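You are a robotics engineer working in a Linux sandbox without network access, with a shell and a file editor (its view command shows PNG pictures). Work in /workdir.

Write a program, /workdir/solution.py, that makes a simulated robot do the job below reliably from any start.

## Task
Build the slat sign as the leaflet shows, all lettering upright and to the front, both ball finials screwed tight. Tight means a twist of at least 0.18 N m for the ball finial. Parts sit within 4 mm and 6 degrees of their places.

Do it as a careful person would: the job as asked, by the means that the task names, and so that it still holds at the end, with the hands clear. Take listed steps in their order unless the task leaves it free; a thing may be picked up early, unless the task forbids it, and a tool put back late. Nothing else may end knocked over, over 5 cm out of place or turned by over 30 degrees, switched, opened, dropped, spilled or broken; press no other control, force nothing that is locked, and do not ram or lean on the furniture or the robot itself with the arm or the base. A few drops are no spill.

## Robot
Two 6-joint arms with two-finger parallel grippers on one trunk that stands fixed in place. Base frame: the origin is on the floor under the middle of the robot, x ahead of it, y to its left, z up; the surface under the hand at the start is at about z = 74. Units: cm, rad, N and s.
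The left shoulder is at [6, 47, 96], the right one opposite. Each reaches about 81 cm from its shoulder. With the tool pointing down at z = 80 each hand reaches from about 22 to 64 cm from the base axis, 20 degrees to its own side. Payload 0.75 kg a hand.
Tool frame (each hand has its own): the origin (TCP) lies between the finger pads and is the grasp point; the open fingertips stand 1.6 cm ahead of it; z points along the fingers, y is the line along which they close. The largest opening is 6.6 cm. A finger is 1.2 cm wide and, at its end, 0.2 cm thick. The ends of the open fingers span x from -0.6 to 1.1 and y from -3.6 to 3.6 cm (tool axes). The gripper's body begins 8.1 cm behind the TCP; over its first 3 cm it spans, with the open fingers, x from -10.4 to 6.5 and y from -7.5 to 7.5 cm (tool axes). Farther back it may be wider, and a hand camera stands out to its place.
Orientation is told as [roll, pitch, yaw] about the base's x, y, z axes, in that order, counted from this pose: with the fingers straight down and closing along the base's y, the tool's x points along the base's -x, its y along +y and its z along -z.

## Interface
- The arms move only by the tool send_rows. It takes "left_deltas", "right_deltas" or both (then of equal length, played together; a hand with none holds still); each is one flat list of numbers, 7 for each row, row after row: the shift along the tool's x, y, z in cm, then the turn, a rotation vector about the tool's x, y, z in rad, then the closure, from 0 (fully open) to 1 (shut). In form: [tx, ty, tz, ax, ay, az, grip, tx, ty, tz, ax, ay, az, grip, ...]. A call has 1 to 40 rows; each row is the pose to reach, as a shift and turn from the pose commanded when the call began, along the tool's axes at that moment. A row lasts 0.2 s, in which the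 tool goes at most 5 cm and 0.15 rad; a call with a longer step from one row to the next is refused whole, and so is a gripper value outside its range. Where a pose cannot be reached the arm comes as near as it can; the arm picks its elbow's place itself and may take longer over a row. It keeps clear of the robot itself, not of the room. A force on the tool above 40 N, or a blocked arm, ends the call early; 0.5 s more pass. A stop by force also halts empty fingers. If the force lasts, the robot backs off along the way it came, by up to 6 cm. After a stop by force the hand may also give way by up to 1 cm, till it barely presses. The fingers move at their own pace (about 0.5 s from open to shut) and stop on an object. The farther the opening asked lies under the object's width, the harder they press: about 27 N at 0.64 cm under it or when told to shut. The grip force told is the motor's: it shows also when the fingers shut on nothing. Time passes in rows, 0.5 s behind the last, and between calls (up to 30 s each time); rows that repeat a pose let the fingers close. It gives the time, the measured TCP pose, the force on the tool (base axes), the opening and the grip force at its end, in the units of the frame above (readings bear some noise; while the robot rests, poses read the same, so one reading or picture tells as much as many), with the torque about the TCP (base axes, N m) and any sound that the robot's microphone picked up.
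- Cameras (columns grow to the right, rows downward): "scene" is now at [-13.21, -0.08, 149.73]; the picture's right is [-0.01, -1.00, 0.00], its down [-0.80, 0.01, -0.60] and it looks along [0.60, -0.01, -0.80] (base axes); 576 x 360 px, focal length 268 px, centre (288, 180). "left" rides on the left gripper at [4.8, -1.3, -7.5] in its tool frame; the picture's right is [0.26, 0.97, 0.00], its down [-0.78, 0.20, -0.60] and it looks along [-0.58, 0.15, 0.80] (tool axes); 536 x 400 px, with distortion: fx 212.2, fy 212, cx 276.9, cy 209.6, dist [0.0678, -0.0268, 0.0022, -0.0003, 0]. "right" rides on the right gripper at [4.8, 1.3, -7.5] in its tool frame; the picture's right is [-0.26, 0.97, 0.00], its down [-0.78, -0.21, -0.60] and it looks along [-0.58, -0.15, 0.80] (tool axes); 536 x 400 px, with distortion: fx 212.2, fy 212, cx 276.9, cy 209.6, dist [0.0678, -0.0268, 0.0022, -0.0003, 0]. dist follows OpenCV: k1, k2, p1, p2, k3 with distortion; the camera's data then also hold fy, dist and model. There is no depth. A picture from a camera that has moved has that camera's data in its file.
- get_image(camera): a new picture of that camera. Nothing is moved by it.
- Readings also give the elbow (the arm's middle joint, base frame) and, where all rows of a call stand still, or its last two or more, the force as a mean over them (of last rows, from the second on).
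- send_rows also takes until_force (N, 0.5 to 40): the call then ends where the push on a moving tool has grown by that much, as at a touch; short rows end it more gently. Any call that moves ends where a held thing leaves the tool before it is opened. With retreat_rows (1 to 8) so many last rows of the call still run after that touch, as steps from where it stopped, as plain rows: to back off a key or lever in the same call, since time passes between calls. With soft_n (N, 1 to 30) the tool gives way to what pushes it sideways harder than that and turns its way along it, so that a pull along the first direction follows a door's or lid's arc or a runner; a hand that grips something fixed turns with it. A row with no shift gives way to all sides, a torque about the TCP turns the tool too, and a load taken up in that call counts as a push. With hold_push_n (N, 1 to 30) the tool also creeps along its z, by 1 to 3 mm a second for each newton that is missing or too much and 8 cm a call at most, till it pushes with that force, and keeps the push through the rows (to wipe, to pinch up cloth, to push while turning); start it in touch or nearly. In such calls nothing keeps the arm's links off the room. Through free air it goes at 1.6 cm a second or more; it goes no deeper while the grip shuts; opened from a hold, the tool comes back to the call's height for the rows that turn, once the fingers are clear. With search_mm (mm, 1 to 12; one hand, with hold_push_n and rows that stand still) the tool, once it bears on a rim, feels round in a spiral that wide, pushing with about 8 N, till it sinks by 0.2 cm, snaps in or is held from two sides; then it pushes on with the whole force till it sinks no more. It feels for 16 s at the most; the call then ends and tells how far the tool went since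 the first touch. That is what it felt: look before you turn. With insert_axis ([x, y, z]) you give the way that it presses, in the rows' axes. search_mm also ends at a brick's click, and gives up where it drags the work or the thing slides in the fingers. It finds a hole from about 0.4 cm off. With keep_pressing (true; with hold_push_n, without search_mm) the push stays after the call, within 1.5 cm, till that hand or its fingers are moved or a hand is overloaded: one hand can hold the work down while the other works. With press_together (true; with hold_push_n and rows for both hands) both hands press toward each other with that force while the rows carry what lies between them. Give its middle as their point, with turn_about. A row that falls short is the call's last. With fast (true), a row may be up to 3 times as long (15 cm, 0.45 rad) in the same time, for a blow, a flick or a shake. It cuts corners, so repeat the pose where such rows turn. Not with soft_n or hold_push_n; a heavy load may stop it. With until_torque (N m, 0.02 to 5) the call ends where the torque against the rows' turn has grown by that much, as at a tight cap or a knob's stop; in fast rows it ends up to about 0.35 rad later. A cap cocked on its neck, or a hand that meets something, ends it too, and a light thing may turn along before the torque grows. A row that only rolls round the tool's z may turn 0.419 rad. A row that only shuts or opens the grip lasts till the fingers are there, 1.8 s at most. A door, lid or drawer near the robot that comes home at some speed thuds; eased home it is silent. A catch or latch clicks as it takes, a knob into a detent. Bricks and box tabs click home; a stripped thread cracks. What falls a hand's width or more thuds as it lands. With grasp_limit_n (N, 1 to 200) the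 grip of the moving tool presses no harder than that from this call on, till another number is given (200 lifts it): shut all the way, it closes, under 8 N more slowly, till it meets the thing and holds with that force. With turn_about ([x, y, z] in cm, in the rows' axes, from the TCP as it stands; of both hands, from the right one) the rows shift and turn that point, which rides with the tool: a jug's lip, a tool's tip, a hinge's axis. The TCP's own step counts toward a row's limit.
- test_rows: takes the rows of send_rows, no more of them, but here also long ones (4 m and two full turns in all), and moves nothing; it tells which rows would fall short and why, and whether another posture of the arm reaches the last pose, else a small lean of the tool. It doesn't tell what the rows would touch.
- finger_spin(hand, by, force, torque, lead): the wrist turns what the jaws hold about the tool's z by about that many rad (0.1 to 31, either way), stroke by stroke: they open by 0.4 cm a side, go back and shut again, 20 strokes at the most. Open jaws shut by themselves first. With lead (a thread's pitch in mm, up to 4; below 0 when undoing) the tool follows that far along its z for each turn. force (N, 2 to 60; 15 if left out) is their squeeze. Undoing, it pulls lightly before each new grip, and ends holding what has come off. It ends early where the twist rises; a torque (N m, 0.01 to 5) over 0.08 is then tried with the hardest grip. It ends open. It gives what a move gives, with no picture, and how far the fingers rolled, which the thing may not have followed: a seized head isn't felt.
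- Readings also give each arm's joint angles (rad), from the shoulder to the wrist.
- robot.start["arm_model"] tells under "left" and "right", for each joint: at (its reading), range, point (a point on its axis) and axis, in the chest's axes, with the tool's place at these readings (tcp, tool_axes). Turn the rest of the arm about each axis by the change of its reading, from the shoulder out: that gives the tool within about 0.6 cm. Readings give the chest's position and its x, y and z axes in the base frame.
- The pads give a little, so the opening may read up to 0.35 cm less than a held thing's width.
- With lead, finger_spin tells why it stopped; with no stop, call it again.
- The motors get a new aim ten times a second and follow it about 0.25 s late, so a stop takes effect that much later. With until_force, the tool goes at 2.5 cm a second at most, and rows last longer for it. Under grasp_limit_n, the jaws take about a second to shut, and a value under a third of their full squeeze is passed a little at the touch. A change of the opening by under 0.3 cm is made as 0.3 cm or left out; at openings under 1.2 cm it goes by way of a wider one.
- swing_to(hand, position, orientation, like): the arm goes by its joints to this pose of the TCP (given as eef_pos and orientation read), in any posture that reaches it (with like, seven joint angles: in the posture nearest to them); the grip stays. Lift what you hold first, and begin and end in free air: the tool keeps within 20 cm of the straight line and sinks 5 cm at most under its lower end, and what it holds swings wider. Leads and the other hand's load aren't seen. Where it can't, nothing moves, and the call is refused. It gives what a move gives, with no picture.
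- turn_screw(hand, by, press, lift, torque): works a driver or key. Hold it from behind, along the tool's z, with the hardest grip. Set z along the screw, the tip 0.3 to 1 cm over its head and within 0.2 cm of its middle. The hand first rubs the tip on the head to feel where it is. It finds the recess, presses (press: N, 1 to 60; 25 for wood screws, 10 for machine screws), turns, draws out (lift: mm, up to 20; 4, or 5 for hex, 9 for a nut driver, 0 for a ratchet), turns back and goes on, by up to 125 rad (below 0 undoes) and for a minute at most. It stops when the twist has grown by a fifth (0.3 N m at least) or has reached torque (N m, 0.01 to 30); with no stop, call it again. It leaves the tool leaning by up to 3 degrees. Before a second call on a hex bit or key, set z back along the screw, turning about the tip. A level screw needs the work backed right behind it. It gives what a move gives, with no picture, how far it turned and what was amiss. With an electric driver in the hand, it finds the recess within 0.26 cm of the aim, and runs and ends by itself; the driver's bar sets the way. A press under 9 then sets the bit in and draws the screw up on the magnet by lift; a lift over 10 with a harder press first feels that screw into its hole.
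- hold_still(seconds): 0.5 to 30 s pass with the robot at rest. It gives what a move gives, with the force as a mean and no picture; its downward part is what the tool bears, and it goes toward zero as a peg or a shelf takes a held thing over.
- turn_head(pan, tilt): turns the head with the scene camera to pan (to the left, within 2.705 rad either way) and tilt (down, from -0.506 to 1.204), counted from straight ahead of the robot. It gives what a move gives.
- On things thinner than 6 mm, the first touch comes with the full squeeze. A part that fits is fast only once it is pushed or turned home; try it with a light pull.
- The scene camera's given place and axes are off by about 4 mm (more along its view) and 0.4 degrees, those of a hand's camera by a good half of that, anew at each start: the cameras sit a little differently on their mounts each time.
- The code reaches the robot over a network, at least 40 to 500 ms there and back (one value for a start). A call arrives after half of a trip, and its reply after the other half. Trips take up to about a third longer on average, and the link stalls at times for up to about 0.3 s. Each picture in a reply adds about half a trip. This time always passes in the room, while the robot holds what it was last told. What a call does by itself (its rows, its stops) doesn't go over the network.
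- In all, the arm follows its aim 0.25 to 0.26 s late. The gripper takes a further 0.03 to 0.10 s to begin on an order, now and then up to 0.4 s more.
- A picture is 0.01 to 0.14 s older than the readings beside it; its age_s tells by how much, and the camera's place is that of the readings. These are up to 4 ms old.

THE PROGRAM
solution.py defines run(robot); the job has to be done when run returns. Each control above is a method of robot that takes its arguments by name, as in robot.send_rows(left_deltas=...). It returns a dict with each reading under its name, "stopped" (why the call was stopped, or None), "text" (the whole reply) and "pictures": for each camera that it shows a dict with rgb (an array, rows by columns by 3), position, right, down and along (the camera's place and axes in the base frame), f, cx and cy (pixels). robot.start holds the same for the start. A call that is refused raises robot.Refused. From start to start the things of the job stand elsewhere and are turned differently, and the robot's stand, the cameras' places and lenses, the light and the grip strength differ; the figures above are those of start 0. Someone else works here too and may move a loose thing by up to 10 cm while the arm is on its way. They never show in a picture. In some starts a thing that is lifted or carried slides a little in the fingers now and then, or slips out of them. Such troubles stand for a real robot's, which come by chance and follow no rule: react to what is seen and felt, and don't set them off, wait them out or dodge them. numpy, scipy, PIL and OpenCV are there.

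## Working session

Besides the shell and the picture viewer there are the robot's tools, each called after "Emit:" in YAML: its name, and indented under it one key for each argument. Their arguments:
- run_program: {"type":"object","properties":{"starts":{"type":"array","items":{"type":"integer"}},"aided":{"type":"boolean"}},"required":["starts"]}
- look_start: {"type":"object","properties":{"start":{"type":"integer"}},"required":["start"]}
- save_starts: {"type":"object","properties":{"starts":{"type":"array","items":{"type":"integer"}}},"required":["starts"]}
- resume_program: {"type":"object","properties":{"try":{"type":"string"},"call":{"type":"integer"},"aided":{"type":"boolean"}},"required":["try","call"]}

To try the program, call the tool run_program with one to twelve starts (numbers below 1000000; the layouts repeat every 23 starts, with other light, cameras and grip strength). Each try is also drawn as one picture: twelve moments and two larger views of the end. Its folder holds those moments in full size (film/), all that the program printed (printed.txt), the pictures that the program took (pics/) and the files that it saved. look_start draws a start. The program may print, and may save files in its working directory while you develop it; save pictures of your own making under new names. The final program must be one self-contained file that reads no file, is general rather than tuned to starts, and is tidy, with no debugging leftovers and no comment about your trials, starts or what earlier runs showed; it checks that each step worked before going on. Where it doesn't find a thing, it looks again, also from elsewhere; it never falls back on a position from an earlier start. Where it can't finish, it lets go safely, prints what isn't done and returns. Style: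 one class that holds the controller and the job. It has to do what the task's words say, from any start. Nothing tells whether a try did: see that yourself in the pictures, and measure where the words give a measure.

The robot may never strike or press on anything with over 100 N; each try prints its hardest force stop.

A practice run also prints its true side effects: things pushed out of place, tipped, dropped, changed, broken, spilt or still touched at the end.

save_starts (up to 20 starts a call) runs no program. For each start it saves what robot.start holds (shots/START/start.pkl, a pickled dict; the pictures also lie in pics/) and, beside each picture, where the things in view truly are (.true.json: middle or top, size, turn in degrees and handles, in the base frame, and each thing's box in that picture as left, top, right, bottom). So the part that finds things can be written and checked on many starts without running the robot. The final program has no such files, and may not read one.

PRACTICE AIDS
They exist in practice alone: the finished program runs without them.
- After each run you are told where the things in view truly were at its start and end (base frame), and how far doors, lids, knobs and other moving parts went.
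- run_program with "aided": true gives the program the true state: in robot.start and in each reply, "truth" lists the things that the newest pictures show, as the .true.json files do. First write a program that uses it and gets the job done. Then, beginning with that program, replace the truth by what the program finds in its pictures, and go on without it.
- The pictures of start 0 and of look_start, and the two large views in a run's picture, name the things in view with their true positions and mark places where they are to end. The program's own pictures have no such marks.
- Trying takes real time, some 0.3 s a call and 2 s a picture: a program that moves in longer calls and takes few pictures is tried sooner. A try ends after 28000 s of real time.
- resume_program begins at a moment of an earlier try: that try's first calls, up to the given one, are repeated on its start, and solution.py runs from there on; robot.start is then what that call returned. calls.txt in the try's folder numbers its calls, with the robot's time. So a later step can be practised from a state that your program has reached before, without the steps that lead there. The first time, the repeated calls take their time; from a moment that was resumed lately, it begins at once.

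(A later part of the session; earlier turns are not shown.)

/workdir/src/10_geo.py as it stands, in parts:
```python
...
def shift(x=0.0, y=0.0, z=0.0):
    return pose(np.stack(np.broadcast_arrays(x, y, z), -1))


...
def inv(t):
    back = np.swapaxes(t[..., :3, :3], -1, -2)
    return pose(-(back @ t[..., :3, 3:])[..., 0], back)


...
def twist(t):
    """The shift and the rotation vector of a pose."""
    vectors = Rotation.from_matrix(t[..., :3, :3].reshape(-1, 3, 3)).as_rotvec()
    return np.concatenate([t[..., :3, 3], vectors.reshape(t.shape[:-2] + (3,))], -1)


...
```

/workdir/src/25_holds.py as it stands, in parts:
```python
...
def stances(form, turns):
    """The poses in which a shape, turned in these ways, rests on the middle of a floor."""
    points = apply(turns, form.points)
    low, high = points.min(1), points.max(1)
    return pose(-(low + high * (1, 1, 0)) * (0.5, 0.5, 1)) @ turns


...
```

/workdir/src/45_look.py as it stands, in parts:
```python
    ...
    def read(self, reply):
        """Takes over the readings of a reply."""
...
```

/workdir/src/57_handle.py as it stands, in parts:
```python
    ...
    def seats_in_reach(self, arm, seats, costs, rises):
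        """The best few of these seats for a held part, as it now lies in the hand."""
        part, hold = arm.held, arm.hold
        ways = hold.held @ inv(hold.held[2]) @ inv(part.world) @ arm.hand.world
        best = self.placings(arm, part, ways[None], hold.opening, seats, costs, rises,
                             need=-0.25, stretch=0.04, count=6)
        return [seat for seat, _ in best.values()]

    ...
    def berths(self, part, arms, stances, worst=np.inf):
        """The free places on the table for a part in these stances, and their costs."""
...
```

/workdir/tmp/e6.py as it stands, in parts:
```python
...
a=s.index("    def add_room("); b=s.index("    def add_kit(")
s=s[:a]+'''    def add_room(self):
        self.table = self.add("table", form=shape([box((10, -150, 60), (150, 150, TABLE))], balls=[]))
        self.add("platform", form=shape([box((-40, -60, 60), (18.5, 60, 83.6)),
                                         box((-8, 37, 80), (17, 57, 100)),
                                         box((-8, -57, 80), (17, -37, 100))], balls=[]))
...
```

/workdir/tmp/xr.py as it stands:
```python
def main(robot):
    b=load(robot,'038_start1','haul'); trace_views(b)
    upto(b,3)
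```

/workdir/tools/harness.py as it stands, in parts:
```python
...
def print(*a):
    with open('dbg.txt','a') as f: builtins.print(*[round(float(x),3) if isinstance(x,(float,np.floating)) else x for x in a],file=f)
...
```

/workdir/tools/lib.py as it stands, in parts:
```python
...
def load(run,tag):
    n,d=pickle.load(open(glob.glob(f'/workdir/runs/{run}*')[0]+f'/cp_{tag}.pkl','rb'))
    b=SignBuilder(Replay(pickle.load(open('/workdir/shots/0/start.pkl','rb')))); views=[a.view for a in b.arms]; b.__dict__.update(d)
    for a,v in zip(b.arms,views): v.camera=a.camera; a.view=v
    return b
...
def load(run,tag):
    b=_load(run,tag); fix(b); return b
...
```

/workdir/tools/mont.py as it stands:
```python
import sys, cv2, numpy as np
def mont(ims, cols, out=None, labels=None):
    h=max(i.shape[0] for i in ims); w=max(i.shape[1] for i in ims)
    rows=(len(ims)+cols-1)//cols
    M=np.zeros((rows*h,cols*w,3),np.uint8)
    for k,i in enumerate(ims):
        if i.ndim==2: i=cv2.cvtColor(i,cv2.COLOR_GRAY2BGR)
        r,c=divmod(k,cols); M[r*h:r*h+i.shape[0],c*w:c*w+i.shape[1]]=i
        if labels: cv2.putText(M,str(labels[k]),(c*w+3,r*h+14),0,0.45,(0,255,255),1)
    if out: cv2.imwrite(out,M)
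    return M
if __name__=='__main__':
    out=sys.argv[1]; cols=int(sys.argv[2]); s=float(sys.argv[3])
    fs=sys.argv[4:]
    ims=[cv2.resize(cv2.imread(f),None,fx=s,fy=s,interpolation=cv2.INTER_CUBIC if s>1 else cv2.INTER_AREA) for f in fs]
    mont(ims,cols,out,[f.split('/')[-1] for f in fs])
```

```bash
cd /workdir && cat src/70_job.py; cat tools/harness.py; cat tmp/full.py
```

```text
    # ---------------------------------------------------------------------- fitting the parts

    def vantages(self, arm, part, joint):
        """Postures for an arm, sorted by how well its camera shows how a part lies to its supports."""
        places, supports = apply(part.world, joint.points), joint.supports
        aim, heading, lean, spin, distance = grid(
            np.arange(len(places) + 1), np.arange(0, 360, 20) * DEG, np.arange(40, 90, 15) * DEG,
            np.arange(4) * np.pi / 2, [14, 18, 23])
        sights = pose(np.r_[places, [places.mean(0)]][aim]) @ leaning(heading, lean, spin)
        eyes = sights @ shift(z=-distance)
        postures = self.posture(arm, eyes @ turn(Y, 12 * DEG) @ pose(-arm.lens[:3, 3]))
        costs = (0.1 * distance + 0.5 * np.abs(postures[:, [3, 5]]).sum(1) + 3 * self.random.random(len(aim))
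                 + np.maximum(10 - gaps(eyes[:, :3, 3], [part, *supports]), 0))
        options = list(self.choose(arm, postures[:, None], costs, need=1.2, enough=2, count=30))
        nearest = [min(supports, key=lambda node: gaps(place, [node])) for place in places]
        misses = np.concatenate([np.c_[np.eye(3), np.cross(place, np.eye(3))][:2]
                                 @ (self.motion(part) - self.motion(support))
                                 for place, support in zip(places, nearest)])
        q, cov, nodes, doubts = arm.q, self.cov.copy(), [part, *supports], []
        for node in (arm.hand, arm.other.hand):
            self.loosen(node, WOBBLE)
        for arm.q in postures[options]:
            self.refresh()
            marks = marks_of(arm.view, nodes, self.blockers())
            rows = np.zeros((0, len(cov)))
            if len(marks.owner):
                motions = np.array([self.motion(node) for node in nodes]) - self.motion(arm.camera)
                rows = np.einsum("nk,nka,nam->nm", marks.normals, trace(arm.view, marks)[1],
                                 motions[marks.owner], optimize=True)
                rows *= np.sqrt(marks.trust)[:, None]
            across = misses @ self.cov @ rows.T
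            doubts.append(np.trace(misses @ self.cov @ misses.T - across @ np.linalg.solve(
                np.eye(len(rows)) + rows @ self.cov @ rows.T, across.T)))
        arm.q, self.cov = q, cov
        self.refresh()
        if options: print('vantage', np.sqrt(np.sort(doubts)[[0, len(doubts) // 2]] / len(places)) * 10, [round(v[options[np.argmin(doubts)]]) for v in (aim, heading / DEG, lean / DEG, spin / DEG, distance)]) #D
        return postures[options][np.argsort(doubts)]

    def misses(self, part, joint, frame):
        """How far the points of a part that count lie from their places at a frame, in its axes."""
        return apply(inv(frame) @ part.world, joint.points) - joint.points

    def watch(self, arm, part, joint):
        """Looks at a part and its supports; tells whether they show as expected."""
        for post in self.posts:
            if among(post, joint.supports):
                self.loosen(post, [0, 0, 0, 0.002, 0.002, 0])
        seen = self.look(arm, [part, *joint.supports])
        print('#', self.robot.n(), 'seen', len(seen), self.misses(part, joint, joint.seat() @ joint.way).round(2).tolist(), self.doubt(part, joint.supports[0])[:3] * 10, self.shares) #D
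        return among(part, seen) and len(seen) > 1

    def inspect(self, arm, part, joint):
        """Watches a part from the best vantage that an arm gets to, and if it must from a few more."""
        reached = (q for q in self.vantages(arm, part, joint)[:12] if self.travel(arm, q))
        return any(self.watch(arm, part, joint) for _ in itertools.islice(reached, 4))

    def entry(self, joint, tilted=False):
        """The pose at which a part begins to go in; a strip goes in tilted, with one end first."""
        entry = joint.seat() @ shift(z=joint.depth) @ joint.way
        return entry @ joint.flip @ joint.tilt @ joint.flip if tilted else entry

    def choose_way(self, arm, joint):
        """Settles which way round a held part goes in, and from how high it is let go."""
        drops = joint.ways[:, 2, 3]
        seats = self.seats_in_reach(arm, joint.seat() @ joint.ways, 3 * drops, joint.rise - drops)
        if not seats:
            self.empty_hands()
        require(seats, "a part lay askew in the hand")
        joint.way, joint.drop = pose(axes=joint.ways[seats[0], :3, :3]), drops[seats[0]]

    def carry(self, arm, part, joint):
        """Carries a part to over its entry, with a look at how it lies in the hand."""
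        self.choose_way(arm, joint)
        joint.flip = flips = turn(Z, [0, np.pi])
        tools = self.entry(joint, True) @ inv(part.world) @ arm.hand.world
        best = self.posture(arm, shift(z=joint.over) @ tools)[:, 2].argmax()
        joint.flip = flips[best]
        goals = self.posture(arm, shift(z=joint.over + np.array([3.5, 2.2, 1.2])) @ tools[best])
        require(any(self.travel(arm, goal) for goal in goals), f"there is no way to place the {part.name}")
        self.loosen(arm.grasp, SLIP)
        self.unsettle(self.foot, 0.5 * NUDGE)
        self.watch(arm, part, joint)

    def line_up(self, arm, part, joint):
        """Brings a part over its entry while the other hand watches; returns its miss, if it shows."""
        def over():
            return shift(z=joint.over) @ self.entry(joint, True)

        if not self.inspect(arm.other, part, joint):
            return None
        for _ in range(4):
            self.settle(arm, part, over(), joint.points, 0.7 * joint.play, 0.015)
            if not self.watch(arm.other, part, joint):
                return None
            miss = length(self.misses(part, joint, over())[:, :2]).max()
            if miss < joint.play:
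                break
        return miss

    def enter(self, arm, part, joint):
        """Starts a part into its place. Tight fits are first seen from two sides."""
        self.grip(arm.other, OPEN)
        unseen = 0
        for attempt in range(14):
            miss = self.line_up(arm, part, joint)
            unseen = unseen + 1 if miss is None else 0
            require(unseen < 2, f"the {part.name} and its place do not show")
            if unseen or miss > 3 * joint.play or (attempt == 0 and joint.play < 0.07):
                continue
            for point in joint.path:
                middle = apply(part.world, joint.points).mean(0)
                step = (self.entry(joint) @ joint.flip)[:3, :3] @ point
                goal = apply(self.entry(joint, True), joint.points).mean(0) + step
                self.slide(arm, goal - middle, middle, 0.25, free=False)
                print('   path', goal - apply(part.world, joint.points).mean(0), self.reply[arm.name + '_ft_force']) #D
            self.loosen(arm.grasp, SLIP)
            seen = self.watch(arm.other, part, joint)
            misses = self.misses(part, joint, self.entry(joint))
            print('in', attempt, -misses[:, 2]) #D
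            if seen and -misses[:, 2].max() > min(0.4, 0.4 * joint.depth) and length(misses[:, :2]).max() < 0.6:
                return
            rise = joint.over + 0.3 - min(misses[:, 2].min(), 0) - 0.3 * joint.path[-1][2]
            self.slide(arm, rise * Z, free=False)
        raise RuntimeError(f"the {part.name} does not go in")

    def seat(self, arm, part, joint):
        """Lowers a part that has entered, pushes it home or lets it slide there, and checks it."""
        goal = joint.seat() @ joint.way @ shift(z=joint.drop)
        if joint.over > STUD:
            self.park(arm.other)
            self.steer(arm, shift(z=0.4) @ goal @ inv(part.world) @ arm.hand.world)
        middle = apply(part.world, joint.points).mean(0)
        self.slide(arm, (apply(goal, joint.points).mean(0) - middle) * Z, middle, 0.3, free=False)
        print('down', self.reply[arm.name + '_ft_force'], self.misses(part, joint, goal).round(2).tolist()) #D
        if joint.push:
            self.press(arm, -joint.push * Z, middle)
            print('push', self.reply[arm.name + '_ft_force'], self.misses(part, joint, goal).round(2).tolist()) #D
            self.press(arm, -2 * Z, middle)
        self.put(part, inv(joint.parent.world) @ joint.seat() @ joint.way, joint.sigma, joint.parent)
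        self.let_go(arm)
        require(self.inspect(arm, part, joint), f"the {part.name} is not in its place")
        print('after', twist(inv(joint.seat() @ joint.way) @ part.world) * np.repeat([1, 1 / DEG], 3)) #D

    def mount(self, parts, joint):
        """Sets one of these parts in its place, and returns it. It takes up where a mishap left off."""
        for part in parts:
            if part.parent is joint.parent:
                return part
        arm = next((arm for arm in self.arms if arm.held), None)
        if not arm:
            drops = joint.ways[:, 2, 3]
            arm, part, hold = self.plan(parts, joint.seat() @ joint.ways, 3 * drops, joint.rise - drops)
            self.take(arm, part, hold)
        self.carry(arm, self.part, joint)
        self.enter(arm, self.part, joint)
        self.seat(arm, self.part, joint)
        return self.part

    def steady(self, arm, post):
        """Grips a post of the sign from outside."""
        holds, = post.holds
        best = self.choose(arm, self.posture(arm, post.world @ holds.held), holds.cost,
                           width=holds.opening[0])
        require(best, "no hand can hold the sign")
        hold = some(holds, *best)
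        self.grip(arm, hold.opening)
        require(self.hover(arm, post.world @ hold.held[2], 5) and self.look(arm, [post, self.foot]),
                "there is no way to hold the sign")
        self.close_on(arm, post, hold)

    def regrip(self, arm, finial):
        """Rolls the open fingers back, and shuts them round the axis of a finial on its stud."""
        def miss():
            return apply(finial.world, BALL) - arm.hand.world[:3, 3]

        self.grip(arm, 5.2)
        if length(miss()[:2]) > 0.6 and miss()[2] > -2:
            self.slide(arm, 3 * Z)
        self.roll(arm, arm.side * arm.q[5] - STROKE / 2)
        self.loosen(self.foot, [0.05, 0.05, 0, 0, 0, 0.004])
        self.loosen(finial.parent, [0, 0, 0, 0.003, 0.003, 0])
        self.loosen(finial, [0.02, 0.02, 0.1, 0.003, 0.003, 0])
        if not among(finial, self.look(arm, [finial, finial.parent, self.rail])):
            return False
        for _ in range(4):
            if length(miss() * (1, 1, 0.5)) > 0.12:
                self.slide(arm, miss())
        self.grip(arm, 0)
        print('#', self.robot.n(), 'regrip', miss(), arm.width, finial.rest[2, 3] - POST_HEIGHT - RAIL_HEIGHT, self.shares) #D
        return arm.width > 2.2

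    def stroke(self, arm, torques):
        """Rolls the wrist on till its range ends, the twist is ample or the grip slips.

        It returns the greatest twist. Most of the torques read so far are the wrist's own friction.
        """
        twists, peak, left = [0.0], 0.0, STROKE
        while left > 0.2 and peak < AMPLE_TWIST:
            if twists[-1] < 0.06:
                step, start = 0.3, arm.hand.world[:3, 3]
            else:
                step = 0.07
            done, left = self.roll(arm, step), left - step
            torques.append(-arm.hand.world[:3, 2] @ self.reply[arm.name + "_torque"])
            twists.append(torques[-1] - np.median(torques))
            peak = max(peak, np.mean(twists[-2:]))
            if not done or twists[-1] < peak - 0.12 or length(arm.hand.world[:3, 3] - start) > 0.25:
                break
        print('   stroke', peak, np.median(torques), arm.q[5], np.array(twists[1:]) if peak > 0.07 else '', arm.hand.world[:3, 3] - start) #D
        return peak

    def screw(self, finial):
        """Turns a finial tight stroke by stroke, while the other hand keeps the sign from turning along."""
        far, = (post for post in self.posts if post is not finial.parent)
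        arm = min(self.arms, key=lambda arm: length((arm.base.world - finial.world)[:3, 3]))
        self.park(arm.other)
        goal = self.posture(arm, finial.world @ pose(BALL + 4 * Z, DOWN))
        require(self.travel(arm, np.r_[goal[:5], arm.side * STROKE / 2]), "no hand reaches the finial from above")
        self.steady(arm.other, far)
        torques, peaks = [], [0.0]
        while len(peaks) < 20 and max(peaks) < AMPLE_TWIST and (np.array(peaks) > 0.15).sum() < 3:
            peaks.append(self.stroke(arm, torques) if self.regrip(arm, finial) else 0.0)
        self.grip(arm, 5.2)
        self.slide(arm, 4 * Z, pace=1)
        self.let_go(arm.other)
        require(max(peaks) > TIGHT + 0.01, "a finial is not tight")

    def gate(self, height):
        """The frame midway between the two posts, at this height over the foot."""
        left, right = sorted((apply(post.world, height * Z) for post in self.posts),
                             key=lambda point: point @ self.foot.world[:3, 0])
        return upright(*(left + right) / 2, np.arctan2(*(right - left)[1::-1]))

    def steps(self):
        """The leaflet's steps, each as the parts that will do and the joint that takes one of them."""
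        def joint(parent, seat, depth, points, play, sigma, over=0.4, **extra):
            return SimpleNamespace(**{
                "parent": parent, "seat": seat, "depth": depth, "points": np.array(points, float),
                "play": play, "sigma": sigma, "supports": [parent], "ways": np.eye(4)[None], "push": 0,
                "over": over, "rise": depth + over + 2, "tilt": np.eye(4), "path": [-Z], **extra})

        foot, rail, flips = self.foot, self.rail, turn(Z, [0, np.pi])
        for x, yaw in ((-POST_X, 0), (POST_X, np.pi)):
            yield self.posts, joint(
                foot, lambda: foot.world @ upright(x, 0, FOOT_HEIGHT, yaw), TENON, [-TENON * Z], 0.06,
                [0.03, 0.03, 0.05, 0.01, 0.01, 0.02], push=12)
        level, drops = 0.0, shift(z=np.arange(0.2, 10, 0.7))
        for slat in self.slats:
            for parts, height, ways in ((self.spacers, SPACER_HEIGHT, np.concatenate(drops[:, None] @ flips)),
                                        ([slat], SLAT_HEIGHT, drops)):
                yield parts, joint(
                    foot, lambda: self.gate(POST_HEIGHT) @ shift(z=level - POST_HEIGHT), POST_HEIGHT - level,
                    [-8.4 * X, 8.4 * X], 0.12, [0.1, 0.1, 0.2, 0.015, 0.015, 0.004], supports=self.posts,
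                    ways=ways, over=STUD + 0.4, tilt=shift(8.4) @ turn(Y, 4 * DEG) @ shift(-8.4),
                    path=[(0, 0, 0.8), (-0.33, 0, -0.4), (0.25, 0, -0.7), (0.2, 0, -2.1)])
                level += height
        yield [rail], joint(foot, lambda: self.gate(POST_HEIGHT), STUD, [-POST_X * X, POST_X * X], 0.08,
                            [0.1, 0.1, 0.1, 0.01, 0.005, 0.008], supports=self.posts, ways=flips, push=8)
        for post in self.posts:
            yield self.finials, joint(
                post, lambda: post.world @ shift(z=POST_HEIGHT + STUD - 0.3), 0.3, [0 * Z], 0.06,
                [0.05, 0.05, 0.2, 0.01, 0.01, 0], supports=[post, rail], over=0.3, path=[-0.55 * Z],
                ways=turn(Z, np.arange(8) * np.pi / 4))
        for star, x in zip(self.stars, (-STAR_PITCH, 0, STAR_PITCH)):
            yield [star], joint(
                rail, lambda: self.front(rail) @ shift(x, 0, RAIL_HEIGHT), 1.1, [-1.1 * Z], 0.05,
                [0.03, 0.03, 0.1, 0.02, 0.02, 0.04], over=0.25, path=[-0.85 * Z], push=10)

    def front(self, part):
        """The frame of a part that is the same both ways round, turned to face as the foot does."""
        return part.world @ turn(Z, np.pi * (part.world[:3, 0] @ self.foot.world[:3, 0] < 0))

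    def build(self, parts, joint):
        """Does one step of the leaflet."""
        if not self.built and not self.children(self.foot):
            self.haul_foot()
            save(self, 'haul'); print('foot', xyt(self.foot.world)) #D
        part = self.mount([part for part in parts if not among(part, self.built)], joint)
        if among(part, self.finials):
            save(self, f'on{len(self.built)}') #D
            self.screw(part)
        self.built.append(part)
        save(self, f'{len(self.built)}') #D

    def draw_back(self):
        for arm in self.free_arms():
            if arm.hold:
                self.let_go(arm)
        for arm in self.arms + self.arms[:1]:
            self.park(arm)

    def recover(self):
        """Draws the hands back after a mishap, and makes sure of the foot and of the part in work."""
        self.draw_back()
        if self.part is not self.foot and not any(arm.held for arm in self.arms):
            self.seek(self.part)
        if not self.built or any(arm.held for arm in self.arms):
            self.seek(self.foot)

    def persist(self, step, *arguments):
        """Runs a step, and after a mishap runs it again, a few times."""
        for attempt in range(6):
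            try:
                if attempt:
                    self.recover()
                return step(*arguments)
            except (RuntimeError, self.robot.Refused) as error:
                trouble = str(error)
                print('#', self.robot.n(), 'TROUBLE', trouble); save(self, f'trouble{self.robot.n()}') #D
        raise RuntimeError(trouble)

    def assemble(self):
        for k, (parts, joint) in enumerate(self.steps()):
            if k < len(self.built): continue #D
            self.persist(self.build, parts, joint)

    def work(self):
        try:
            self.survey()
            save(self, 'survey') #D
            self.clear_way()
            save(self, 'clear') #D
            self.assemble()
            print("The sign is built.")
        except (RuntimeError, self.robot.Refused) as error:
            save(self, 'fail') #D
            left = [part.name for part in self.parts[1:] if not among(part, self.built)]
            print(f"The sign is not finished: {error}. Still to be done: {', '.join(left)}.")
        for step in (self.empty_hands, self.draw_back):
            try:
                step()
            except (RuntimeError, self.robot.Refused) as error:
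                print(f"On leaving the work: {error}.")


def run(robot):
    SignBuilder(robot).work()
import pickle, time, traceback, os, glob
np.set_printoptions(precision=2, suppress=True, linewidth=200)
import builtins
def print(*a):
    with open('dbg.txt','a') as f: builtins.print(*[round(float(x),3) if isinstance(x,(float,np.floating)) else x for x in a],file=f)
class Recorder:
    def __init__(s, robot):
        s.robot=robot; s.start=robot.start; s.Refused=robot.Refused; s.log=[('start',{},robot.start)]; s.truth={}; s.base=0
    def __getattr__(s, name):
        f=getattr(s.robot,name)
        def call(**kw):
            try: r=f(**kw)
            except s.Refused as e:
                s.log.append((name,kw,'REFUSED '+str(e))); print('#',s.n(),name,'REFUSED',e); raise
            c=dict(r)
            if r.get('pictures'): c['pictures']={k:{**p,'rgb':cv2.imencode('.png',np.asarray(p['rgb']))[1]} for k,p in r['pictures'].items()}
            s.log.append((name,kw,c))
            if r.get('truth'): s.truth=r['truth']
            if r.get('stopped'): print('#',s.n(),name,'STOPPED',r['stopped'])
            extra=[l for l in r.get('text','').split('\n') if l and 'allow a turn' not in l and not l.startswith(('clock','left_','right_','chest','head pan','taken','stops so far','stopped in'))]
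            if extra: print('#',s.n(),name,' | '.join(extra)[:400])
            return r
        return call
    def n(s): return s.base+len(s.log)-1
def state(b):
    d={k:v for k,v in b.__dict__.items() if k not in('robot','view','reply') and not callable(v)}
    for a in b.arms: a.view.light=a.view.rgb=a.view.image=a.view.oriented=a.view.tints=None
    return d
def save(b,tag):
    pickle.dump((b.robot.n(),state(b)),open(f'cp_{tag}.pkl','wb')); print('== checkpoint',tag,'call',b.robot.n(),'cpu',round(time.process_time()))
def load(robot,run,tag):
    n,d=pickle.load(open(f'/workdir/runs/{run}/cp_{tag}.pkl','rb'))
    b=SignBuilder(SimpleNamespace(start=pickle.load(open('/workdir/shots/0/start.pkl','rb'))))
    views=[a.view for a in b.arms]; fresh=b.nodes; b.__dict__.update(d); b.robot=robot; robot.base=n
    for a,v in zip(b.arms,views):
        if a.view is None: a.view=v; v.camera=a.camera
    for old,new in zip(b.nodes,fresh):
        if old.name=="other kits": old.shape=surroundings_shape(b.slat_rack.world[1,3]+11); continue
        old.shape=new.shape; old.probes=new.probes
        for k,v in new.__dict__.items():
            if k in('holds','stances') or not hasattr(old,k): setattr(old,k,v)
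    b.racks=[b.post_rack,b.slat_rack,b.spacer_rack,b.star_rack]
    if 'part' not in d: b.part=b.foot
    for a in b.arms: a.hold=getattr(a,'hold',None)
    return b
def trace_views(b):
    """Saves an overlay of each hand picture after the fit."""
    inner=b.observe
    def observe(view,nodes,search=True,**kw):
        out=inner(view,nodes,search,**kw); s=2
        im=cv2.resize(view.rgb[:,:,::-1].astype(np.uint8),None,fx=s,fy=s,interpolation=cv2.INTER_CUBIC)
        nodes=[n for n in nodes if len(n.shape.edges) and among(n,b.things())]
        m=marks_of(view,nodes,b.blockers()) if nodes else None
        if m is not None and len(m.owner):
            for p,o in zip(trace(view,m)[0],m.owner): cv2.circle(im,tuple((((p+.5)*s-.5)*16).astype(int)),6,(255,255,0) if among(nodes[o],out) else (255,0,255),-1,cv2.LINE_AA,4)
        cv2.imwrite(f'v{b.robot.n():04d}.jpg',im,[cv2.IMWRITE_JPEG_QUALITY,88])
        return out
    b.observe=observe
def run(robot):
    r=robot if getattr(robot,'replay',False) is True else Recorder(robot); t0=time.process_time()
    try: main(r)
    except Exception: print(traceback.format_exc()[-1200:]); builtins.print(traceback.format_exc()[-200:])
    finally:
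        print('calls',r.n(),'cpu',round(time.process_time()-t0))
        if r is not robot: pickle.dump(r.log,open('log.pkl','wb'))
def tru(robot,name,k=0):
    t=[t for t in robot.truth if t['name']==name] if robot.truth else []
    return (t[k]['centre'],t[k].get('yaw')) if len(t)>k else None
def xyt(T): return np.r_[T[:3,3],yaw_of(T)/DEG]
def upto(b,n):
    inner=b.steps
    b.steps=lambda: itertools.islice(inner(),n)
    b.assemble()
def main(robot):
    b=SignBuilder(robot); trace_views(b); b.work()
    builtins.print('built',len(b.built))
```

View /workdir/tmp/m.png

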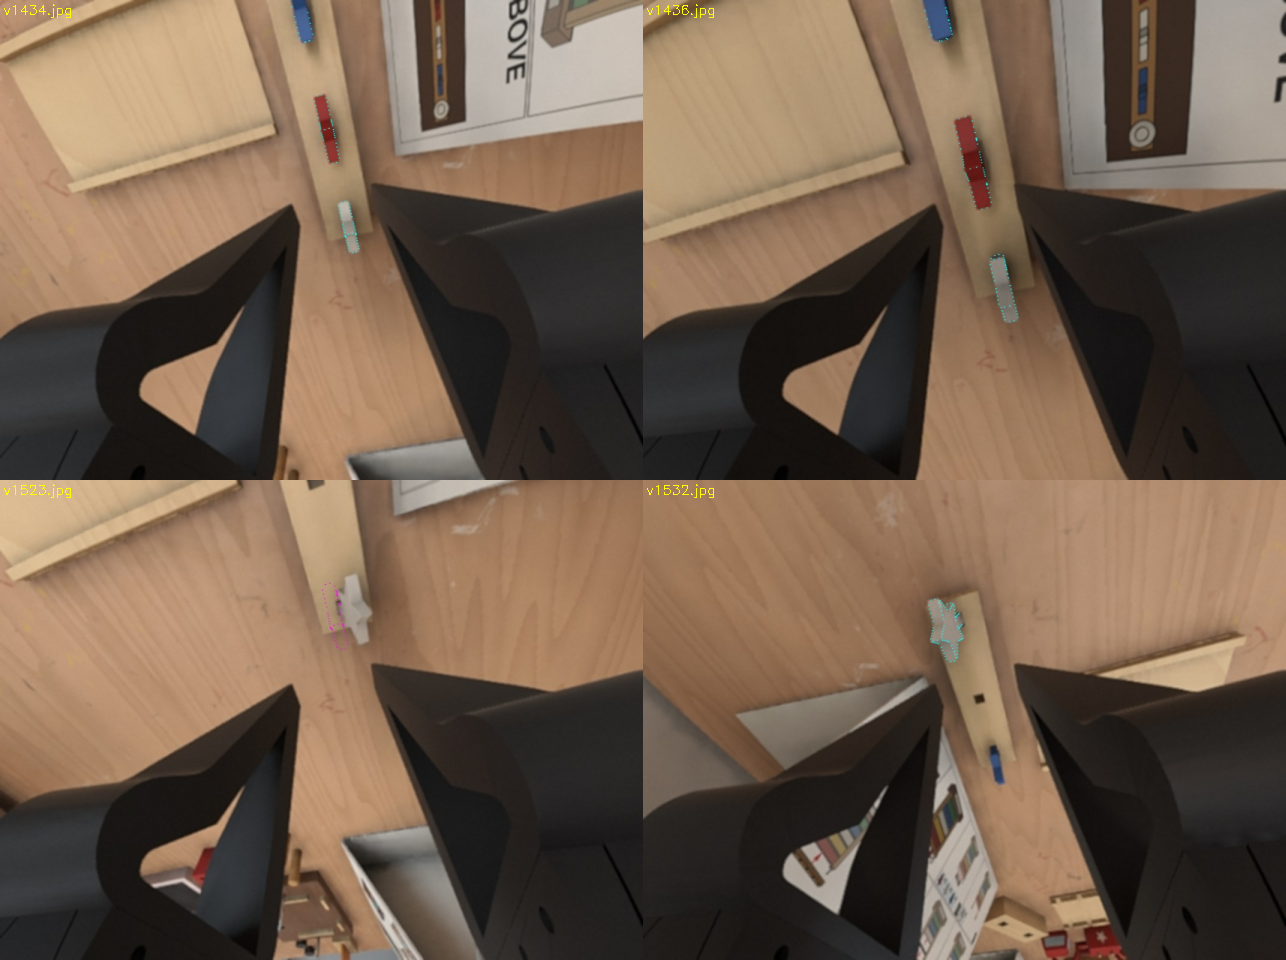

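```bash
cd /workdir && ls runs | tail -20; for s in 7 9 12 18; do echo "== $s"; tail -12 runs/041_start$s/dbg.txt | cut -c1-220; done
```

```text
040_start2
040_start5
040_start6
040_start7
040_start8
040_start9
041_start1
041_start11
041_start12
041_start14
041_start16
041_start18
041_start19
041_start2
041_start5
041_start7
041_start8
041_start9
042_start2
043_start2
== 7
== checkpoint trouble1696 call 1696 cpu 373
   suspect ['hand', 'hand', 'foot'] [ 89 138 189 117 120 132  97 136  16 127  68  44   0] [0.67 0.81 0.72 0.45 0.62 0.15 0.32 0.61 0.32 0.42 0.11 0.31 0.  ] [0.61 0.8  0.63 0.52 0.6  0.17 0.38 0.59 0.42 0.46 0.83 0.17 0.
# 1703 sought foot [29.06 -0.61 74.01 -0.    0.   -1.48] None
# 1703 TROUBLE there is no way to set the cross rail down
== checkpoint trouble1703 call 1703 cpu 375
# 1709 sought foot [29.05 -0.64 74.01 -0.    0.   -1.48] None
# 1709 TROUBLE there is no way to set the cross rail down
== checkpoint trouble1709 call 1709 cpu 377
== checkpoint fail call 1709 cpu 377
The sign is not finished: there is no way to set the cross rail down. Still to be done: cross rail, finial, finial, blue star, red star, white star.
On leaving the work: there is no way to set the cross rail down.
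calls 1711 cpu 377
== 9
   suspect ['hand', 'hand', 'foot'] [104 139 187 116  66 109  55  57 127 120 128  21  90] [0.39 0.35 0.5  0.53 0.93 0.44 0.28 0.96 0.87 0.42 0.9  0.7  0.42] [0.31 0.57 0.36 0.58 0.95 0.57 0.29 0.95 0.88 0.47 0.91 0.72 0.
# 1419 sought foot [32.65 -0.24 74.    0.   -0.   -1.61] None
# 1419 TROUBLE there is no way to set the cross rail down
== checkpoint trouble1419 call 1419 cpu 290
   suspect ['hand', 'hand', 'foot'] [100 141 191 115  66 110  51  57 126 123 132  60  90] [0.42 0.3  0.47 0.54 0.94 0.46 0.28 0.95 0.91 0.46 0.9  0.4  0.42] [0.33 0.56 0.36 0.59 0.95 0.55 0.29 0.95 0.91 0.55 0.91 0.39 0.
# 1425 sought foot [32.66 -0.25 74.   -0.    0.   -1.62] None
# 1425 TROUBLE there is no way to set the cross rail down
== checkpoint trouble1425 call 1425 cpu 293
== checkpoint fail call 1425 cpu 293
The sign is not finished: there is no way to set the cross rail down. Still to be done: cross rail, finial, finial, blue star, red star, white star.
On leaving the work: there is no way to set the cross rail down.
calls 1427 cpu 293
== 12
# 1955 TROUBLE the cross rail does not go in
== checkpoint trouble1955 call 1955 cpu 453
# 1963 sought foot [30.68  0.39 74.   -0.   -0.   -1.58] None
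# 1963 TROUBLE there is no way to set the cross rail down
== checkpoint trouble1963 call 1963 cpu 457
# 1969 sought foot [30.71  0.38 74.   -0.   -0.   -1.58] None
# 1969 TROUBLE there is no way to set the cross rail down
== checkpoint trouble1969 call 1969 cpu 459
== checkpoint fail call 1969 cpu 459
The sign is not finished: there is no way to set the cross rail down. Still to be done: cross rail, finial, finial, blue star, red star, white star.
On leaving the work: there is no way to set the cross rail down.
calls 1971 cpu 459
== 18
# 1560 TROUBLE the cross rail does not go in
== checkpoint trouble1560 call 1560 cpu 417
# 1567 sought foot [31.31 -1.95 74.01  0.   -0.   -1.63] None
# 1567 TROUBLE there is no way to set the cross rail down
== checkpoint trouble1567 call 1567 cpu 418
# 1573 sought foot [31.27 -1.99 74.01  0.   -0.   -1.63] None
# 1573 TROUBLE there is no way to set the cross rail down
== checkpoint trouble1573 call 1573 cpu 420
== checkpoint fail call 1573 cpu 420
The sign is not finished: there is no way to set the cross rail down. Still to be done: cross rail, finial, finial, blue star, red star, white star.
On leaving the work: there is no way to set the cross rail down.
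calls 1575 cpu 420
```

```bash
cd /workdir && grep -n "red star" runs/041_start16/dbg.txt | head -12 | cut -c1-250; awk '/plan red star/,/vantage/' runs/041_start16/dbg.txt | cut -c1-250 | head -30; ls runs/041_start16/ | grep -E "v14[3-5]"; cat runs/041_start16/printed.txt | tail -30 | cut -c1-300
```

```text
513:plan red star right [ 0.    0.    1.3   0.01 -2.88 -0.08] 2.619
514:# 1434 near red star 11 (6, array([0.66, 0.64, 0.79]), array([ 5, 10,  9]))
515:# 1436 near red star 4.5 (0, array([0.67, 0.73, 0.74]), array([ 7, 13, 14]))
516:take red star right short [-0.35 -0.   -0.44] width 0.67 32.8
plan red star right [ 0.    0.    1.3   0.01 -2.88 -0.08] 2.619
# 1434 near red star 11 (6, array([0.66, 0.64, 0.79]), array([ 5, 10,  9]))
# 1436 near red star 4.5 (0, array([0.67, 0.73, 0.74]), array([ 7, 13, 14]))
take red star right short [-0.35 -0.   -0.44] width 0.67 32.8
# 1447 held 0.67 [-0.01  0.01  1.54 -0.    0.01  0.  ] (3, array([0.77]), array([20]))
# 1449 seen 1 [[-0.42, -0.21, 4.96]] [2.12 2.1  1.68] (0, array([0.73, 0.29]), array([19,  5]))
vantage [0.93 1.48] [1, 260, 40, 180, 18]
v1434.jpg
v1436.jpg
v1447.jpg
v1449.jpg
v1452.jpg
v1459.jpg
built 16
```

```bash
cd /workdir && cat tools/calls.py | head -30; python tools/calls.py runs/041_start16 1434 1449 2>&1 | cut -c1-220
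```

```text
import pickle,numpy as np,sys,glob
np.set_printoptions(precision=3,suppress=True,linewidth=200)
d=glob.glob(f'/workdir/runs/{sys.argv[1]}*')[0]; L=pickle.load(open(d+'/log.pkl','rb')); a,b=map(int,sys.argv[2:4])
last=int(open(d+'/dbg.txt').read().split('calls ')[-1].split()[0]); base=last-len(L)+1
for i,(n,kw,r) in enumerate(L,base):
    if a<=i<=b:
        if n=='send_rows' and isinstance(r,dict):
            s='left' if 'left_deltas' in kw else 'right'; D=np.reshape(kw[s+'_deltas'],(-1,7))
            print(i,s[0],len(D),D[-1].round(2),r['clock'],np.array(r[s+'_joint angles'])[[0,1,3,4,5,6]],r[s+'_eef_pos'],r[s+'_ft_force'],r[s+'_grip_width'],r['stopped'] or '')
        else: print(i,n,kw if n!='send_rows' else r)
Traceback (most recent call last):
  File "/workdir/tools/calls.py", line 3, in <module>
    d=glob.glob(f'/workdir/runs/{sys.argv[1]}*')[0]; L=pickle.load(open(d+'/log.pkl','rb')); a,b=map(int,sys.argv[2:4])
      ~~~~~~~~~~~~~~~~~~~~~~~~~~~~~~~~~~~~~~~~~~^^^
IndexError: list index out of range
```

```bash
cd /workdir && python tools/mont.py tmp/m.png 2 0.6 runs/041_start16/v1436.jpg runs/041_start16/v1447.jpg runs/041_start16/v1523.jpg runs/041_start16/v1532.jpg
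```

```text
(no output)
```

```bash
cd /workdir && python tools/calls.py 041_start16 1434 1449 2>&1 | cut -c1-220
```

```text
1434 get_image {'camera': 'right'}
1435 r 4 [ 0.97 -0.58  6.82  0.01  0.    0.    0.55] 2965.8 [0.096 0.895 0.946 0.243 1.206 1.585] [63.39, -36.98, 82.77] [2.4, -0.6, 1.5] 2.98 
1436 get_image {'camera': 'right'}
1437 r 10 [0.76 0.39 1.76 0.   0.   0.   0.55] 2968.8 [0.122 0.956 0.916 0.243 1.187 1.607] [63.42, -35.44, 80.14] [-1.3, -0.3, -0.8] 2.98 
1438 r 5 [ 0.01  0.07 -0.07  0.    0.    0.    0.55] 2970.5 [0.122 0.956 0.913 0.243 1.19  1.607] [63.39, -35.42, 80.23] [-4.5, -0.5, -0.5] 2.98 
1439 r 5 [-0.02 -0.01  0.    0.    0.    0.    0.55] 2972.2 [0.122 0.956 0.913 0.243 1.19  1.607] [63.42, -35.42, 80.23] [-5.5, -0.2, 0.2] 2.98 
1440 r 5 [-0.    0.04 -0.03  0.    0.    0.    0.55] 2973.9 [0.122 0.956 0.909 0.243 1.192 1.607] [63.47, -35.42, 80.28] [-0.4, -1.0, 0.5] 2.98 
1441 r 5 [-0.    0.02 -0.02  0.    0.    0.    0.55] 2975.6 [0.122 0.958 0.906 0.243 1.199 1.607] [63.45, -35.41, 80.35] [-8.9, -2.0, -0.7] 2.98 
1442 r 5 [-0.01  0.03 -0.01  0.    0.    0.    0.55] 2977.3 [0.122 0.962 0.899 0.243 1.199 1.607] [63.53, -35.4, 80.26] [-3.0, -0.7, 0.3] 2.98 
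1443 r 8 [-0.46 -0.    1.93  0.    0.    0.    0.55] 2979.7 [0.122 1.005 0.888 0.243 1.168 1.6  ] [63.77, -35.5, 78.14] [3.9, 0.7, -2.2] 2.98 
1444 r 5 [ 0.01  0.01 -0.04  0.    0.    0.    0.55] 2981.4 [0.122 1.005 0.866 0.244 1.183 1.607] [64.13, -35.39, 78.83] [4.9, 0.5, 0.7] 2.98 
1445 r 2 [0. 0. 0. 0. 0. 0. 1.] 2982.6 [0.122 1.005 0.866 0.241 1.187 1.607] [64.05, -35.45, 78.81] [-4.2, -0.9, 2.2] 0.67 
1446 r 8 [ 0.65  0.48 -2.82  0.    0.    0.    1.  ] 2984.9 [0.12  1.005 0.81  0.234 1.264 1.628] [64.09, -35.57, 80.35] [12.9, 2.0, -2.9] 0.67 
1447 get_image {'camera': 'right'}
1448 r 25 [ 44.08 -30.51 -18.8    0.02   0.07  -0.01   1.  ] 2991.1 [1.061 0.677 0.564 0.089 1.651 2.63 ] [32.12, 3.39, 106.06] [0.8, 0.6, -2.7] 0.67 
1449 get_image {'camera': 'right'}
```

View /workdir/tmp/m.png

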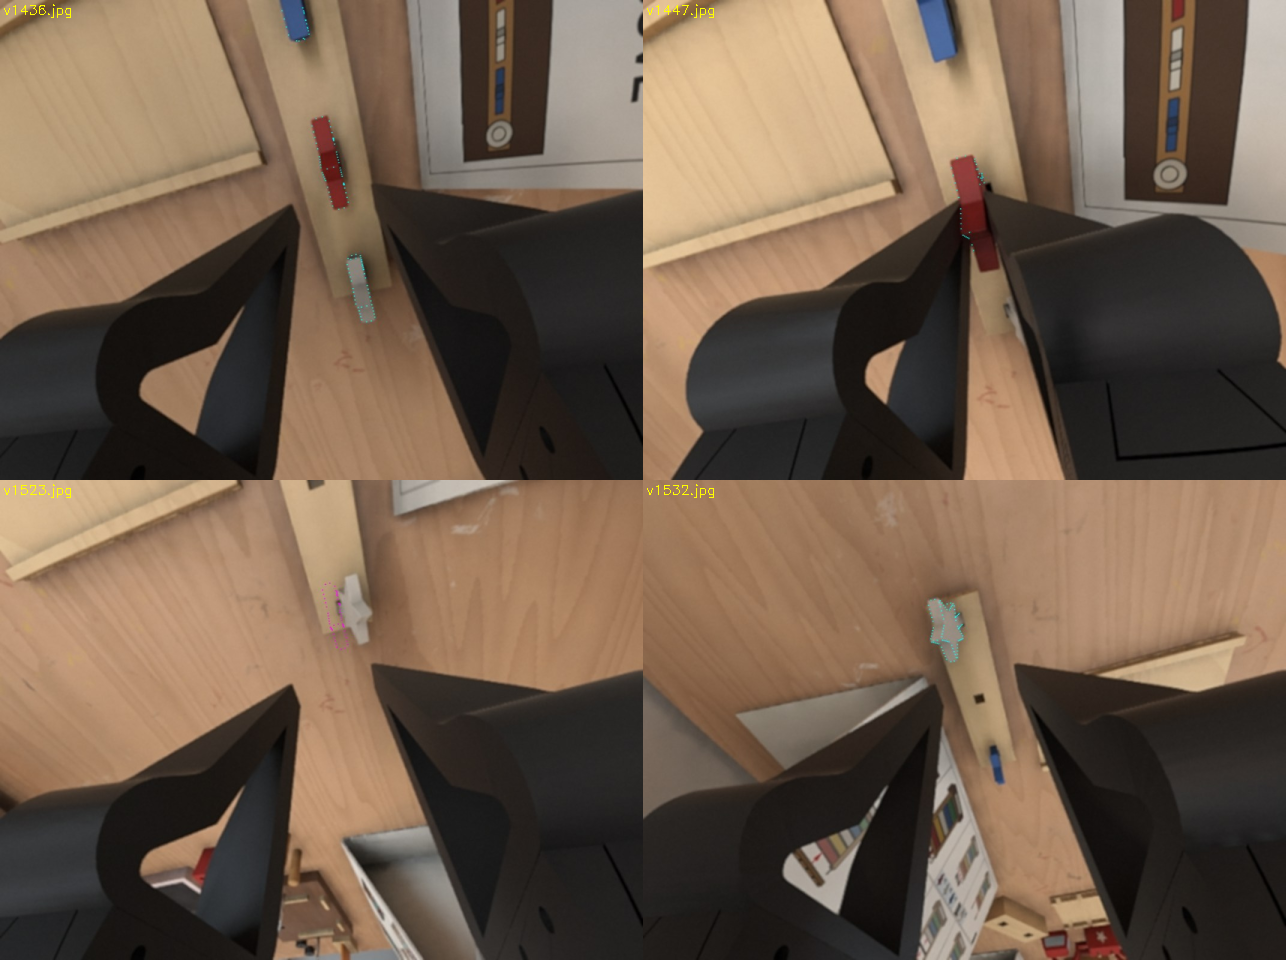

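```bash
cd /workdir && cat tools/lib.py | head -60; cat tools/sub.py; cat tools/res.sh; cat tools/steps.py
```

```text
import sys,pickle,json,glob,time,os; sys.path.insert(0,'/workdir/tools')
from mont import mont
exec(compile(''.join(open(f).read() for f in sorted(glob.glob('/workdir/src/*.py'))),'solution','exec'))
np.set_printoptions(precision=2,suppress=True,linewidth=200)
def survey(s):
    return pickle.load(open(glob.glob(f'/workdir/runs/00[89]_start{s}')[0]+'/log.pkl','rb'))
def truthpose(t): return upright(t['centre'][0],t['centre'][1],t['foot_top_z'][0],t['yaw']*DEG)
class Replay:
    Refused=KeyError
    def n(s): return 0
    def __init__(s,start): s.start=start; s.pic=None
    def get_image(s,camera): return {'pictures':{camera:s.pic}}
def overlay(b,v,nodes,s=2,crop=None,flip=False,col=(255,255,0)):
    im=cv2.resize(v.rgb[:,:,::-1].astype(np.uint8),None,fx=s,fy=s,interpolation=cv2.INTER_CUBIC)
    nodes=[n for n in nodes if len(n.shape.edges) and all(l.known for l in lineage(n))]
    m=marks_of(v,nodes,b.blockers())
    if len(m.owner):
        for p in trace(v,m)[0]: cv2.circle(im,tuple((((p+.5)*s-.5)*16).astype(int)),6,col,-1,cv2.LINE_AA,4)
    if crop is not None:
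        x0,y0,x1,y1=[int(c*s) for c in crop]; im=im[max(y0,0):y1,max(x0,0):x1]
    return im[::-1,::-1].copy() if flip else im
def wire(b,v,nodes,im,s=1,col=(0,255,0)):
    for n in nodes:
        P=n.shape.points
        for k in range(0,len(P)-7,8):
            B=apply(n.world,P[k:k+8])
            for i,j in [(0,1),(0,2),(0,4),(1,3),(1,5),(2,3),(2,6),(3,7),(4,5),(4,6),(5,7),(6,7)]:
                px,ok=project(v,np.linspace(B[i],B[j],30))
                for a,c,o in zip(px,px[1:],ok&np.roll(ok,-1)):
                    if o: cv2.line(im,tuple((((a+.5)*s-.5)*16).astype(int)),tuple((((c+.5)*s-.5)*16).astype(int)),col,1,cv2.LINE_AA,4)
    return im
def from_survey(s):
    L=survey(s); st=dict(L[0]['last']); s0=pickle.load(open('/workdir/shots/0/start.pkl','rb'))
    R=Replay(s0); b=SignBuilder(R); b.read(L[0]['last']); R.pic=L[0]['pic']
    return b,b.picture(),L[0]['reply']['truth']

def topview(b,title='',sc=3.0,extra=()):
    im=np.full((int(72*sc),int(104*sc),3),255,np.uint8)
    P=lambda p:np.c_[(50-p[:,1])*sc,(84-p[:,0])*sc].astype(np.int32)
    for sd in(1,-1): cv2.circle(im,tuple(P(np.array([[6,47*sd]]))[0]),int(55*sc),(220,220,220))
    cv2.line(im,*map(tuple,P(np.array([[18.5,60],[18.5,-60]]))),(0,0,0))
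    for n in b.things(but=[b.table,b.nodes[index(b.table,b.nodes)+1],b.surroundings,*b.left.body,*b.right.body]):
        col={'foot':(0,60,140),'cross rail':(0,160,220),'finial':(255,0,255)}.get(n.name,(120,120,120))
        cv2.polylines(im,[cv2.convexHull(P(apply(n.world,n.shape.points)))],True,col,1,cv2.LINE_AA)
    cv2.line(im,*map(tuple,P(apply(b.foot.world,[[-7,-4.3,0],[7,-4.3,0]]))),(0,0,255),2)
    for T in extra: cv2.polylines(im,[cv2.convexHull(P(apply(T,b.foot.shape.points)))],True,(0,180,0),1,cv2.LINE_AA); cv2.line(im,*map(tuple,P(apply(T,[[-7,-4.3,0],[7,-4.3,0]]))),(0,100,0),1)
    cv2.putText(im,str(title),(2,12),0,.45,(0,0,0)); return im
def layout(k):
    K=pickle.load(open('/workdir/tmp/layouts.pkl','rb'))[k]
    b=SignBuilder(Replay(pickle.load(open('/workdir/shots/0/start.pkl','rb'))))
    for name,T in K.items():
        n=b.finials[int(name[1])] if name in('f0','f1') else getattr(b,name,None)
        if n is not None and T is not None and np.ndim(T)==2 and T[2,3]>1: b.lay(n,T,.5)
    for a in b.arms: a.q=b.posture(a,pose((24,52*a.side,107),DOWN))
    b.surroundings.shape=surroundings_shape(b.slat_rack.world[1,3]+11); b.refresh(); return b,K["s"]
def tile(ims,c):
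    ims=ims+[np.full_like(ims[0],255)]*(-len(ims)%c); return np.vstack([np.hstack(ims[i:i+c]) for i in range(0,len(ims),c)])
def xyt(T): return np.r_[T[:3,3],yaw_of(T)/DEG]
def load(run,tag):
    n,d=pickle.load(open(glob.glob(f'/workdir/runs/{run}*')[0]+f'/cp_{tag}.pkl','rb'))
def sub(f,a,b):
    f='/workdir/src/'+f; s=open(f).read(); assert s.count(a)==1,(f,a,s.count(a)); open(f,'w').write(s.replace(a,b))
#!/bin/bash
# res.sh RUN TAG "python statements"  -> builds solution.py that resumes from that checkpoint
cd /workdir; d=$(basename $(ls -d runs/$1* | head -1))
printf "def main(robot):\n    b=load(robot,'$d','$2'); trace_views(b)\n    $3\n" > tmp/xr.py
python tools/build.py tmp/xr.py >/dev/null; echo $d $(grep "checkpoint $2 " runs/$d/dbg.txt runs/$d/printed.txt -h)
import sys,re
# steps.py RUNDIR... -> one line per step
for d in sys.argv[1:]:
    print('==',d); cur=[]; sus=0
    for l in open(f'/workdir/runs/{d}/dbg.txt'):
        l=re.sub(r' +',' ',l.replace('np.float64','').replace('np.int64','').replace('array','')).replace('[ ','[').replace(' ]',']').strip()
        if l.startswith('plan'): cur.append(' '.join(l.split('[')[0].split()[1:]))
        elif l.startswith('suspect'): sus+=1
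        elif l.startswith('in '): cur.append(l)
        elif l.startswith('down'):
            m=eval(l[l.index('[['):]); cur.append('dn%.1f'%max(abs(v) for r in m for v in r))
        elif l.startswith('after'):
            v=[float(x) for x in l[7:-1].split()]; cur.append('af%.1f/%.0f'%(max(map(abs,v[:3])),max(map(abs,v[3:]))))
        elif 'heard' in l: cur.append('('+l.split()[1]+l.split('heard:')[1][:12]+')')
        elif 'STOPPED' in l: cur.append('STOP'+l.split()[1])
        elif 'TROUBLE' in l: cur.append('!!'+l[2:].replace('TROUBLE ','')[:50])
        elif l.startswith('stroke'): cur.append('%.2f'%float(l.split()[1])) if float(l.split()[1])>.1 else None
        elif l.startswith('== checkpoint') and 'trouble' not in l:
            w=l.split(); print(w[2],'@'+w[4],'s%d'%sus,' '.join(cur)[:int(__import__('os').environ.get('W',260))]); cur=[]; sus=0
```

```bash
cd /workdir && sed -n 60,90p tools/lib.py; cat > tmp/e1.py <<'E'
exec(open('/workdir/tools/lib.py').read())
for run in ('041_start7','041_start9','041_start12','041_start18'):
    b=load(run,'fail')
    arm=[a for a in b.arms if a.held][0]; part=arm.held
    print(run,arm.name,part.name,'grasp',twist(arm.grasp.rest),'hand in part',twist(inv(part.world)@arm.hand.world),'q',arm.q)
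    st=part.stances[:3]
    seats,costs=b.berths(part,[arm],np.r_[st,shift(z=1.2)@st])
    print(' berths',len(seats), seats[:6,:3,3] if len(seats) else '')
    if len(seats): print(' reach',b.seats_in_reach(arm,seats,costs,3))
E
python tmp/e1.py
```

```text
    n,d=pickle.load(open(glob.glob(f'/workdir/runs/{run}*')[0]+f'/cp_{tag}.pkl','rb'))
    b=SignBuilder(Replay(pickle.load(open('/workdir/shots/0/start.pkl','rb')))); views=[a.view for a in b.arms]; b.__dict__.update(d)
    for a,v in zip(b.arms,views): v.camera=a.camera; a.view=v
    return b
import zlib
_B=[None]
def snaps(run): return {s['call']:s for s in pickle.load(open(f'/workdir/snaps/{run}.pkl','rb')) if s['pic']}
def restore(s):
    if _B[0] is None: _B[0]=SignBuilder(Replay(pickle.load(open('/workdir/shots/0/start.pkl','rb'))))
    b=_B[0]; N=b.nodes; g=lambda i:None if i is None else N[i]
    for n,(name,rest,p,known,col) in zip(N,s['state']): n.name,n.rest,n.parent,n.known,n.colour=name,rest.copy(),g(p),known,col
    k=6*len(s['state']); b.cov=np.frombuffer(zlib.decompress(s['cov'])).reshape(k,k).copy()
    for a,(q,o,w,h,lens) in zip(b.arms,s['arms']): a.q,a.offsets,a.width,a.held,a.lens=q.copy(),o.copy(),w,g(h),lens
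    for k,v in s['lists'].items(): setattr(b,k,[N[i] for i in v])
    b.refresh(); p,=s['pic'].values()
    return b,view_of({**p,'rgb':cv2.imdecode(p['rgb'],1)},N[s['cam']]),[N[i] for i in s['nodes']]
_load=load
def load(run,tag):
    b=_load(run,tag); fix(b); return b
def fix(b):
    f=SignBuilder(Replay(pickle.load(open('/workdir/shots/0/start.pkl','rb'))))
    for old,new in zip(b.nodes,f.nodes):
        if old.name!='other kits': old.shape=new.shape
        for k,v in new.__dict__.items():
            if k in('holds','probes','stances') or not hasattr(old,k): setattr(old,k,v)
    b.racks=[b.post_rack,b.slat_rack,b.spacer_rack,b.star_rack]
    for a in b.arms: a.hold=getattr(a,'hold',None)
def logof(run): return pickle.load(open(f'/workdir/runs/{run}/log.pkl','rb'))
def dec(r):
    r=dict(r)
    if r.get('pictures'): r['pictures']={c:{**p,'rgb':cv2.imdecode(p['rgb'],1) if p['rgb'].ndim<3 else p['rgb']} for c,p in r['pictures'].items()}
041_start7 right cross rail grasp [-0.26  0.1   1.62 -0.01 -1.14 -0.01] hand in part [ 1.32 -0.1   1.36 -0.01 -1.99  0.01] q [-0.3  -0.6   2.08  0.03  1.63 -0.29]
 berths 816 [[ 24. -42.  74.]
 [ 24. -42.  74.]
 [ 24. -40.  74.]
 [ 24. -40.  74.]
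 [ 24. -38.  74.]
 [ 24. -38.  74.]]
 reach []
041_start9 right cross rail grasp [-0.13  0.11  0.95 -0.01 -0.97 -0.02] hand in part [ 0.82 -0.11  1.   -0.02 -2.08  0.01] q [-0.28 -0.58  2.06 -0.01  1.67 -0.21]
 berths 672 [[ 24. -42.  74.]
 [ 24. -42.  74.]
 [ 24. -40.  74.]
 [ 24. -40.  74.]
 [ 24.  -2.  74.]
 [ 24.  -2.  74.]]
 reach []
041_start12 left cross rail grasp [ 0.12 -0.03  1.22  0.02 -1.1   0.01] hand in part [-1.05 -0.02  1.04  2.66  0.02  1.64] q [-0.27 -0.56  2.05  0.03  1.68 -0.28]
 berths 764 [[ 24. -42.  74.]
 [ 24. -42.  74.]
 [ 24. -40.  74.]
 [ 24. -40.  74.]
 [ 24. -38.  74.]
 [ 24. -38.  74.]]
 reach []
041_start18 right cross rail grasp [ 0.3  -0.05  1.24  0.02 -1.08 -0.01] hand in part [ 1.28  0.03  0.77 -0.01 -2.07 -0.02] q [-0.27 -0.58  2.07  0.05  1.67 -0.23]
 berths 560 [[ 24. -42.  74.]
 [ 24. -42.  74.]
 [ 24. -40.  74.]
 [ 24. -40.  74.]
 [ 24. -38.  74.]
 [ 24. -38.  74.]]
 reach []
```

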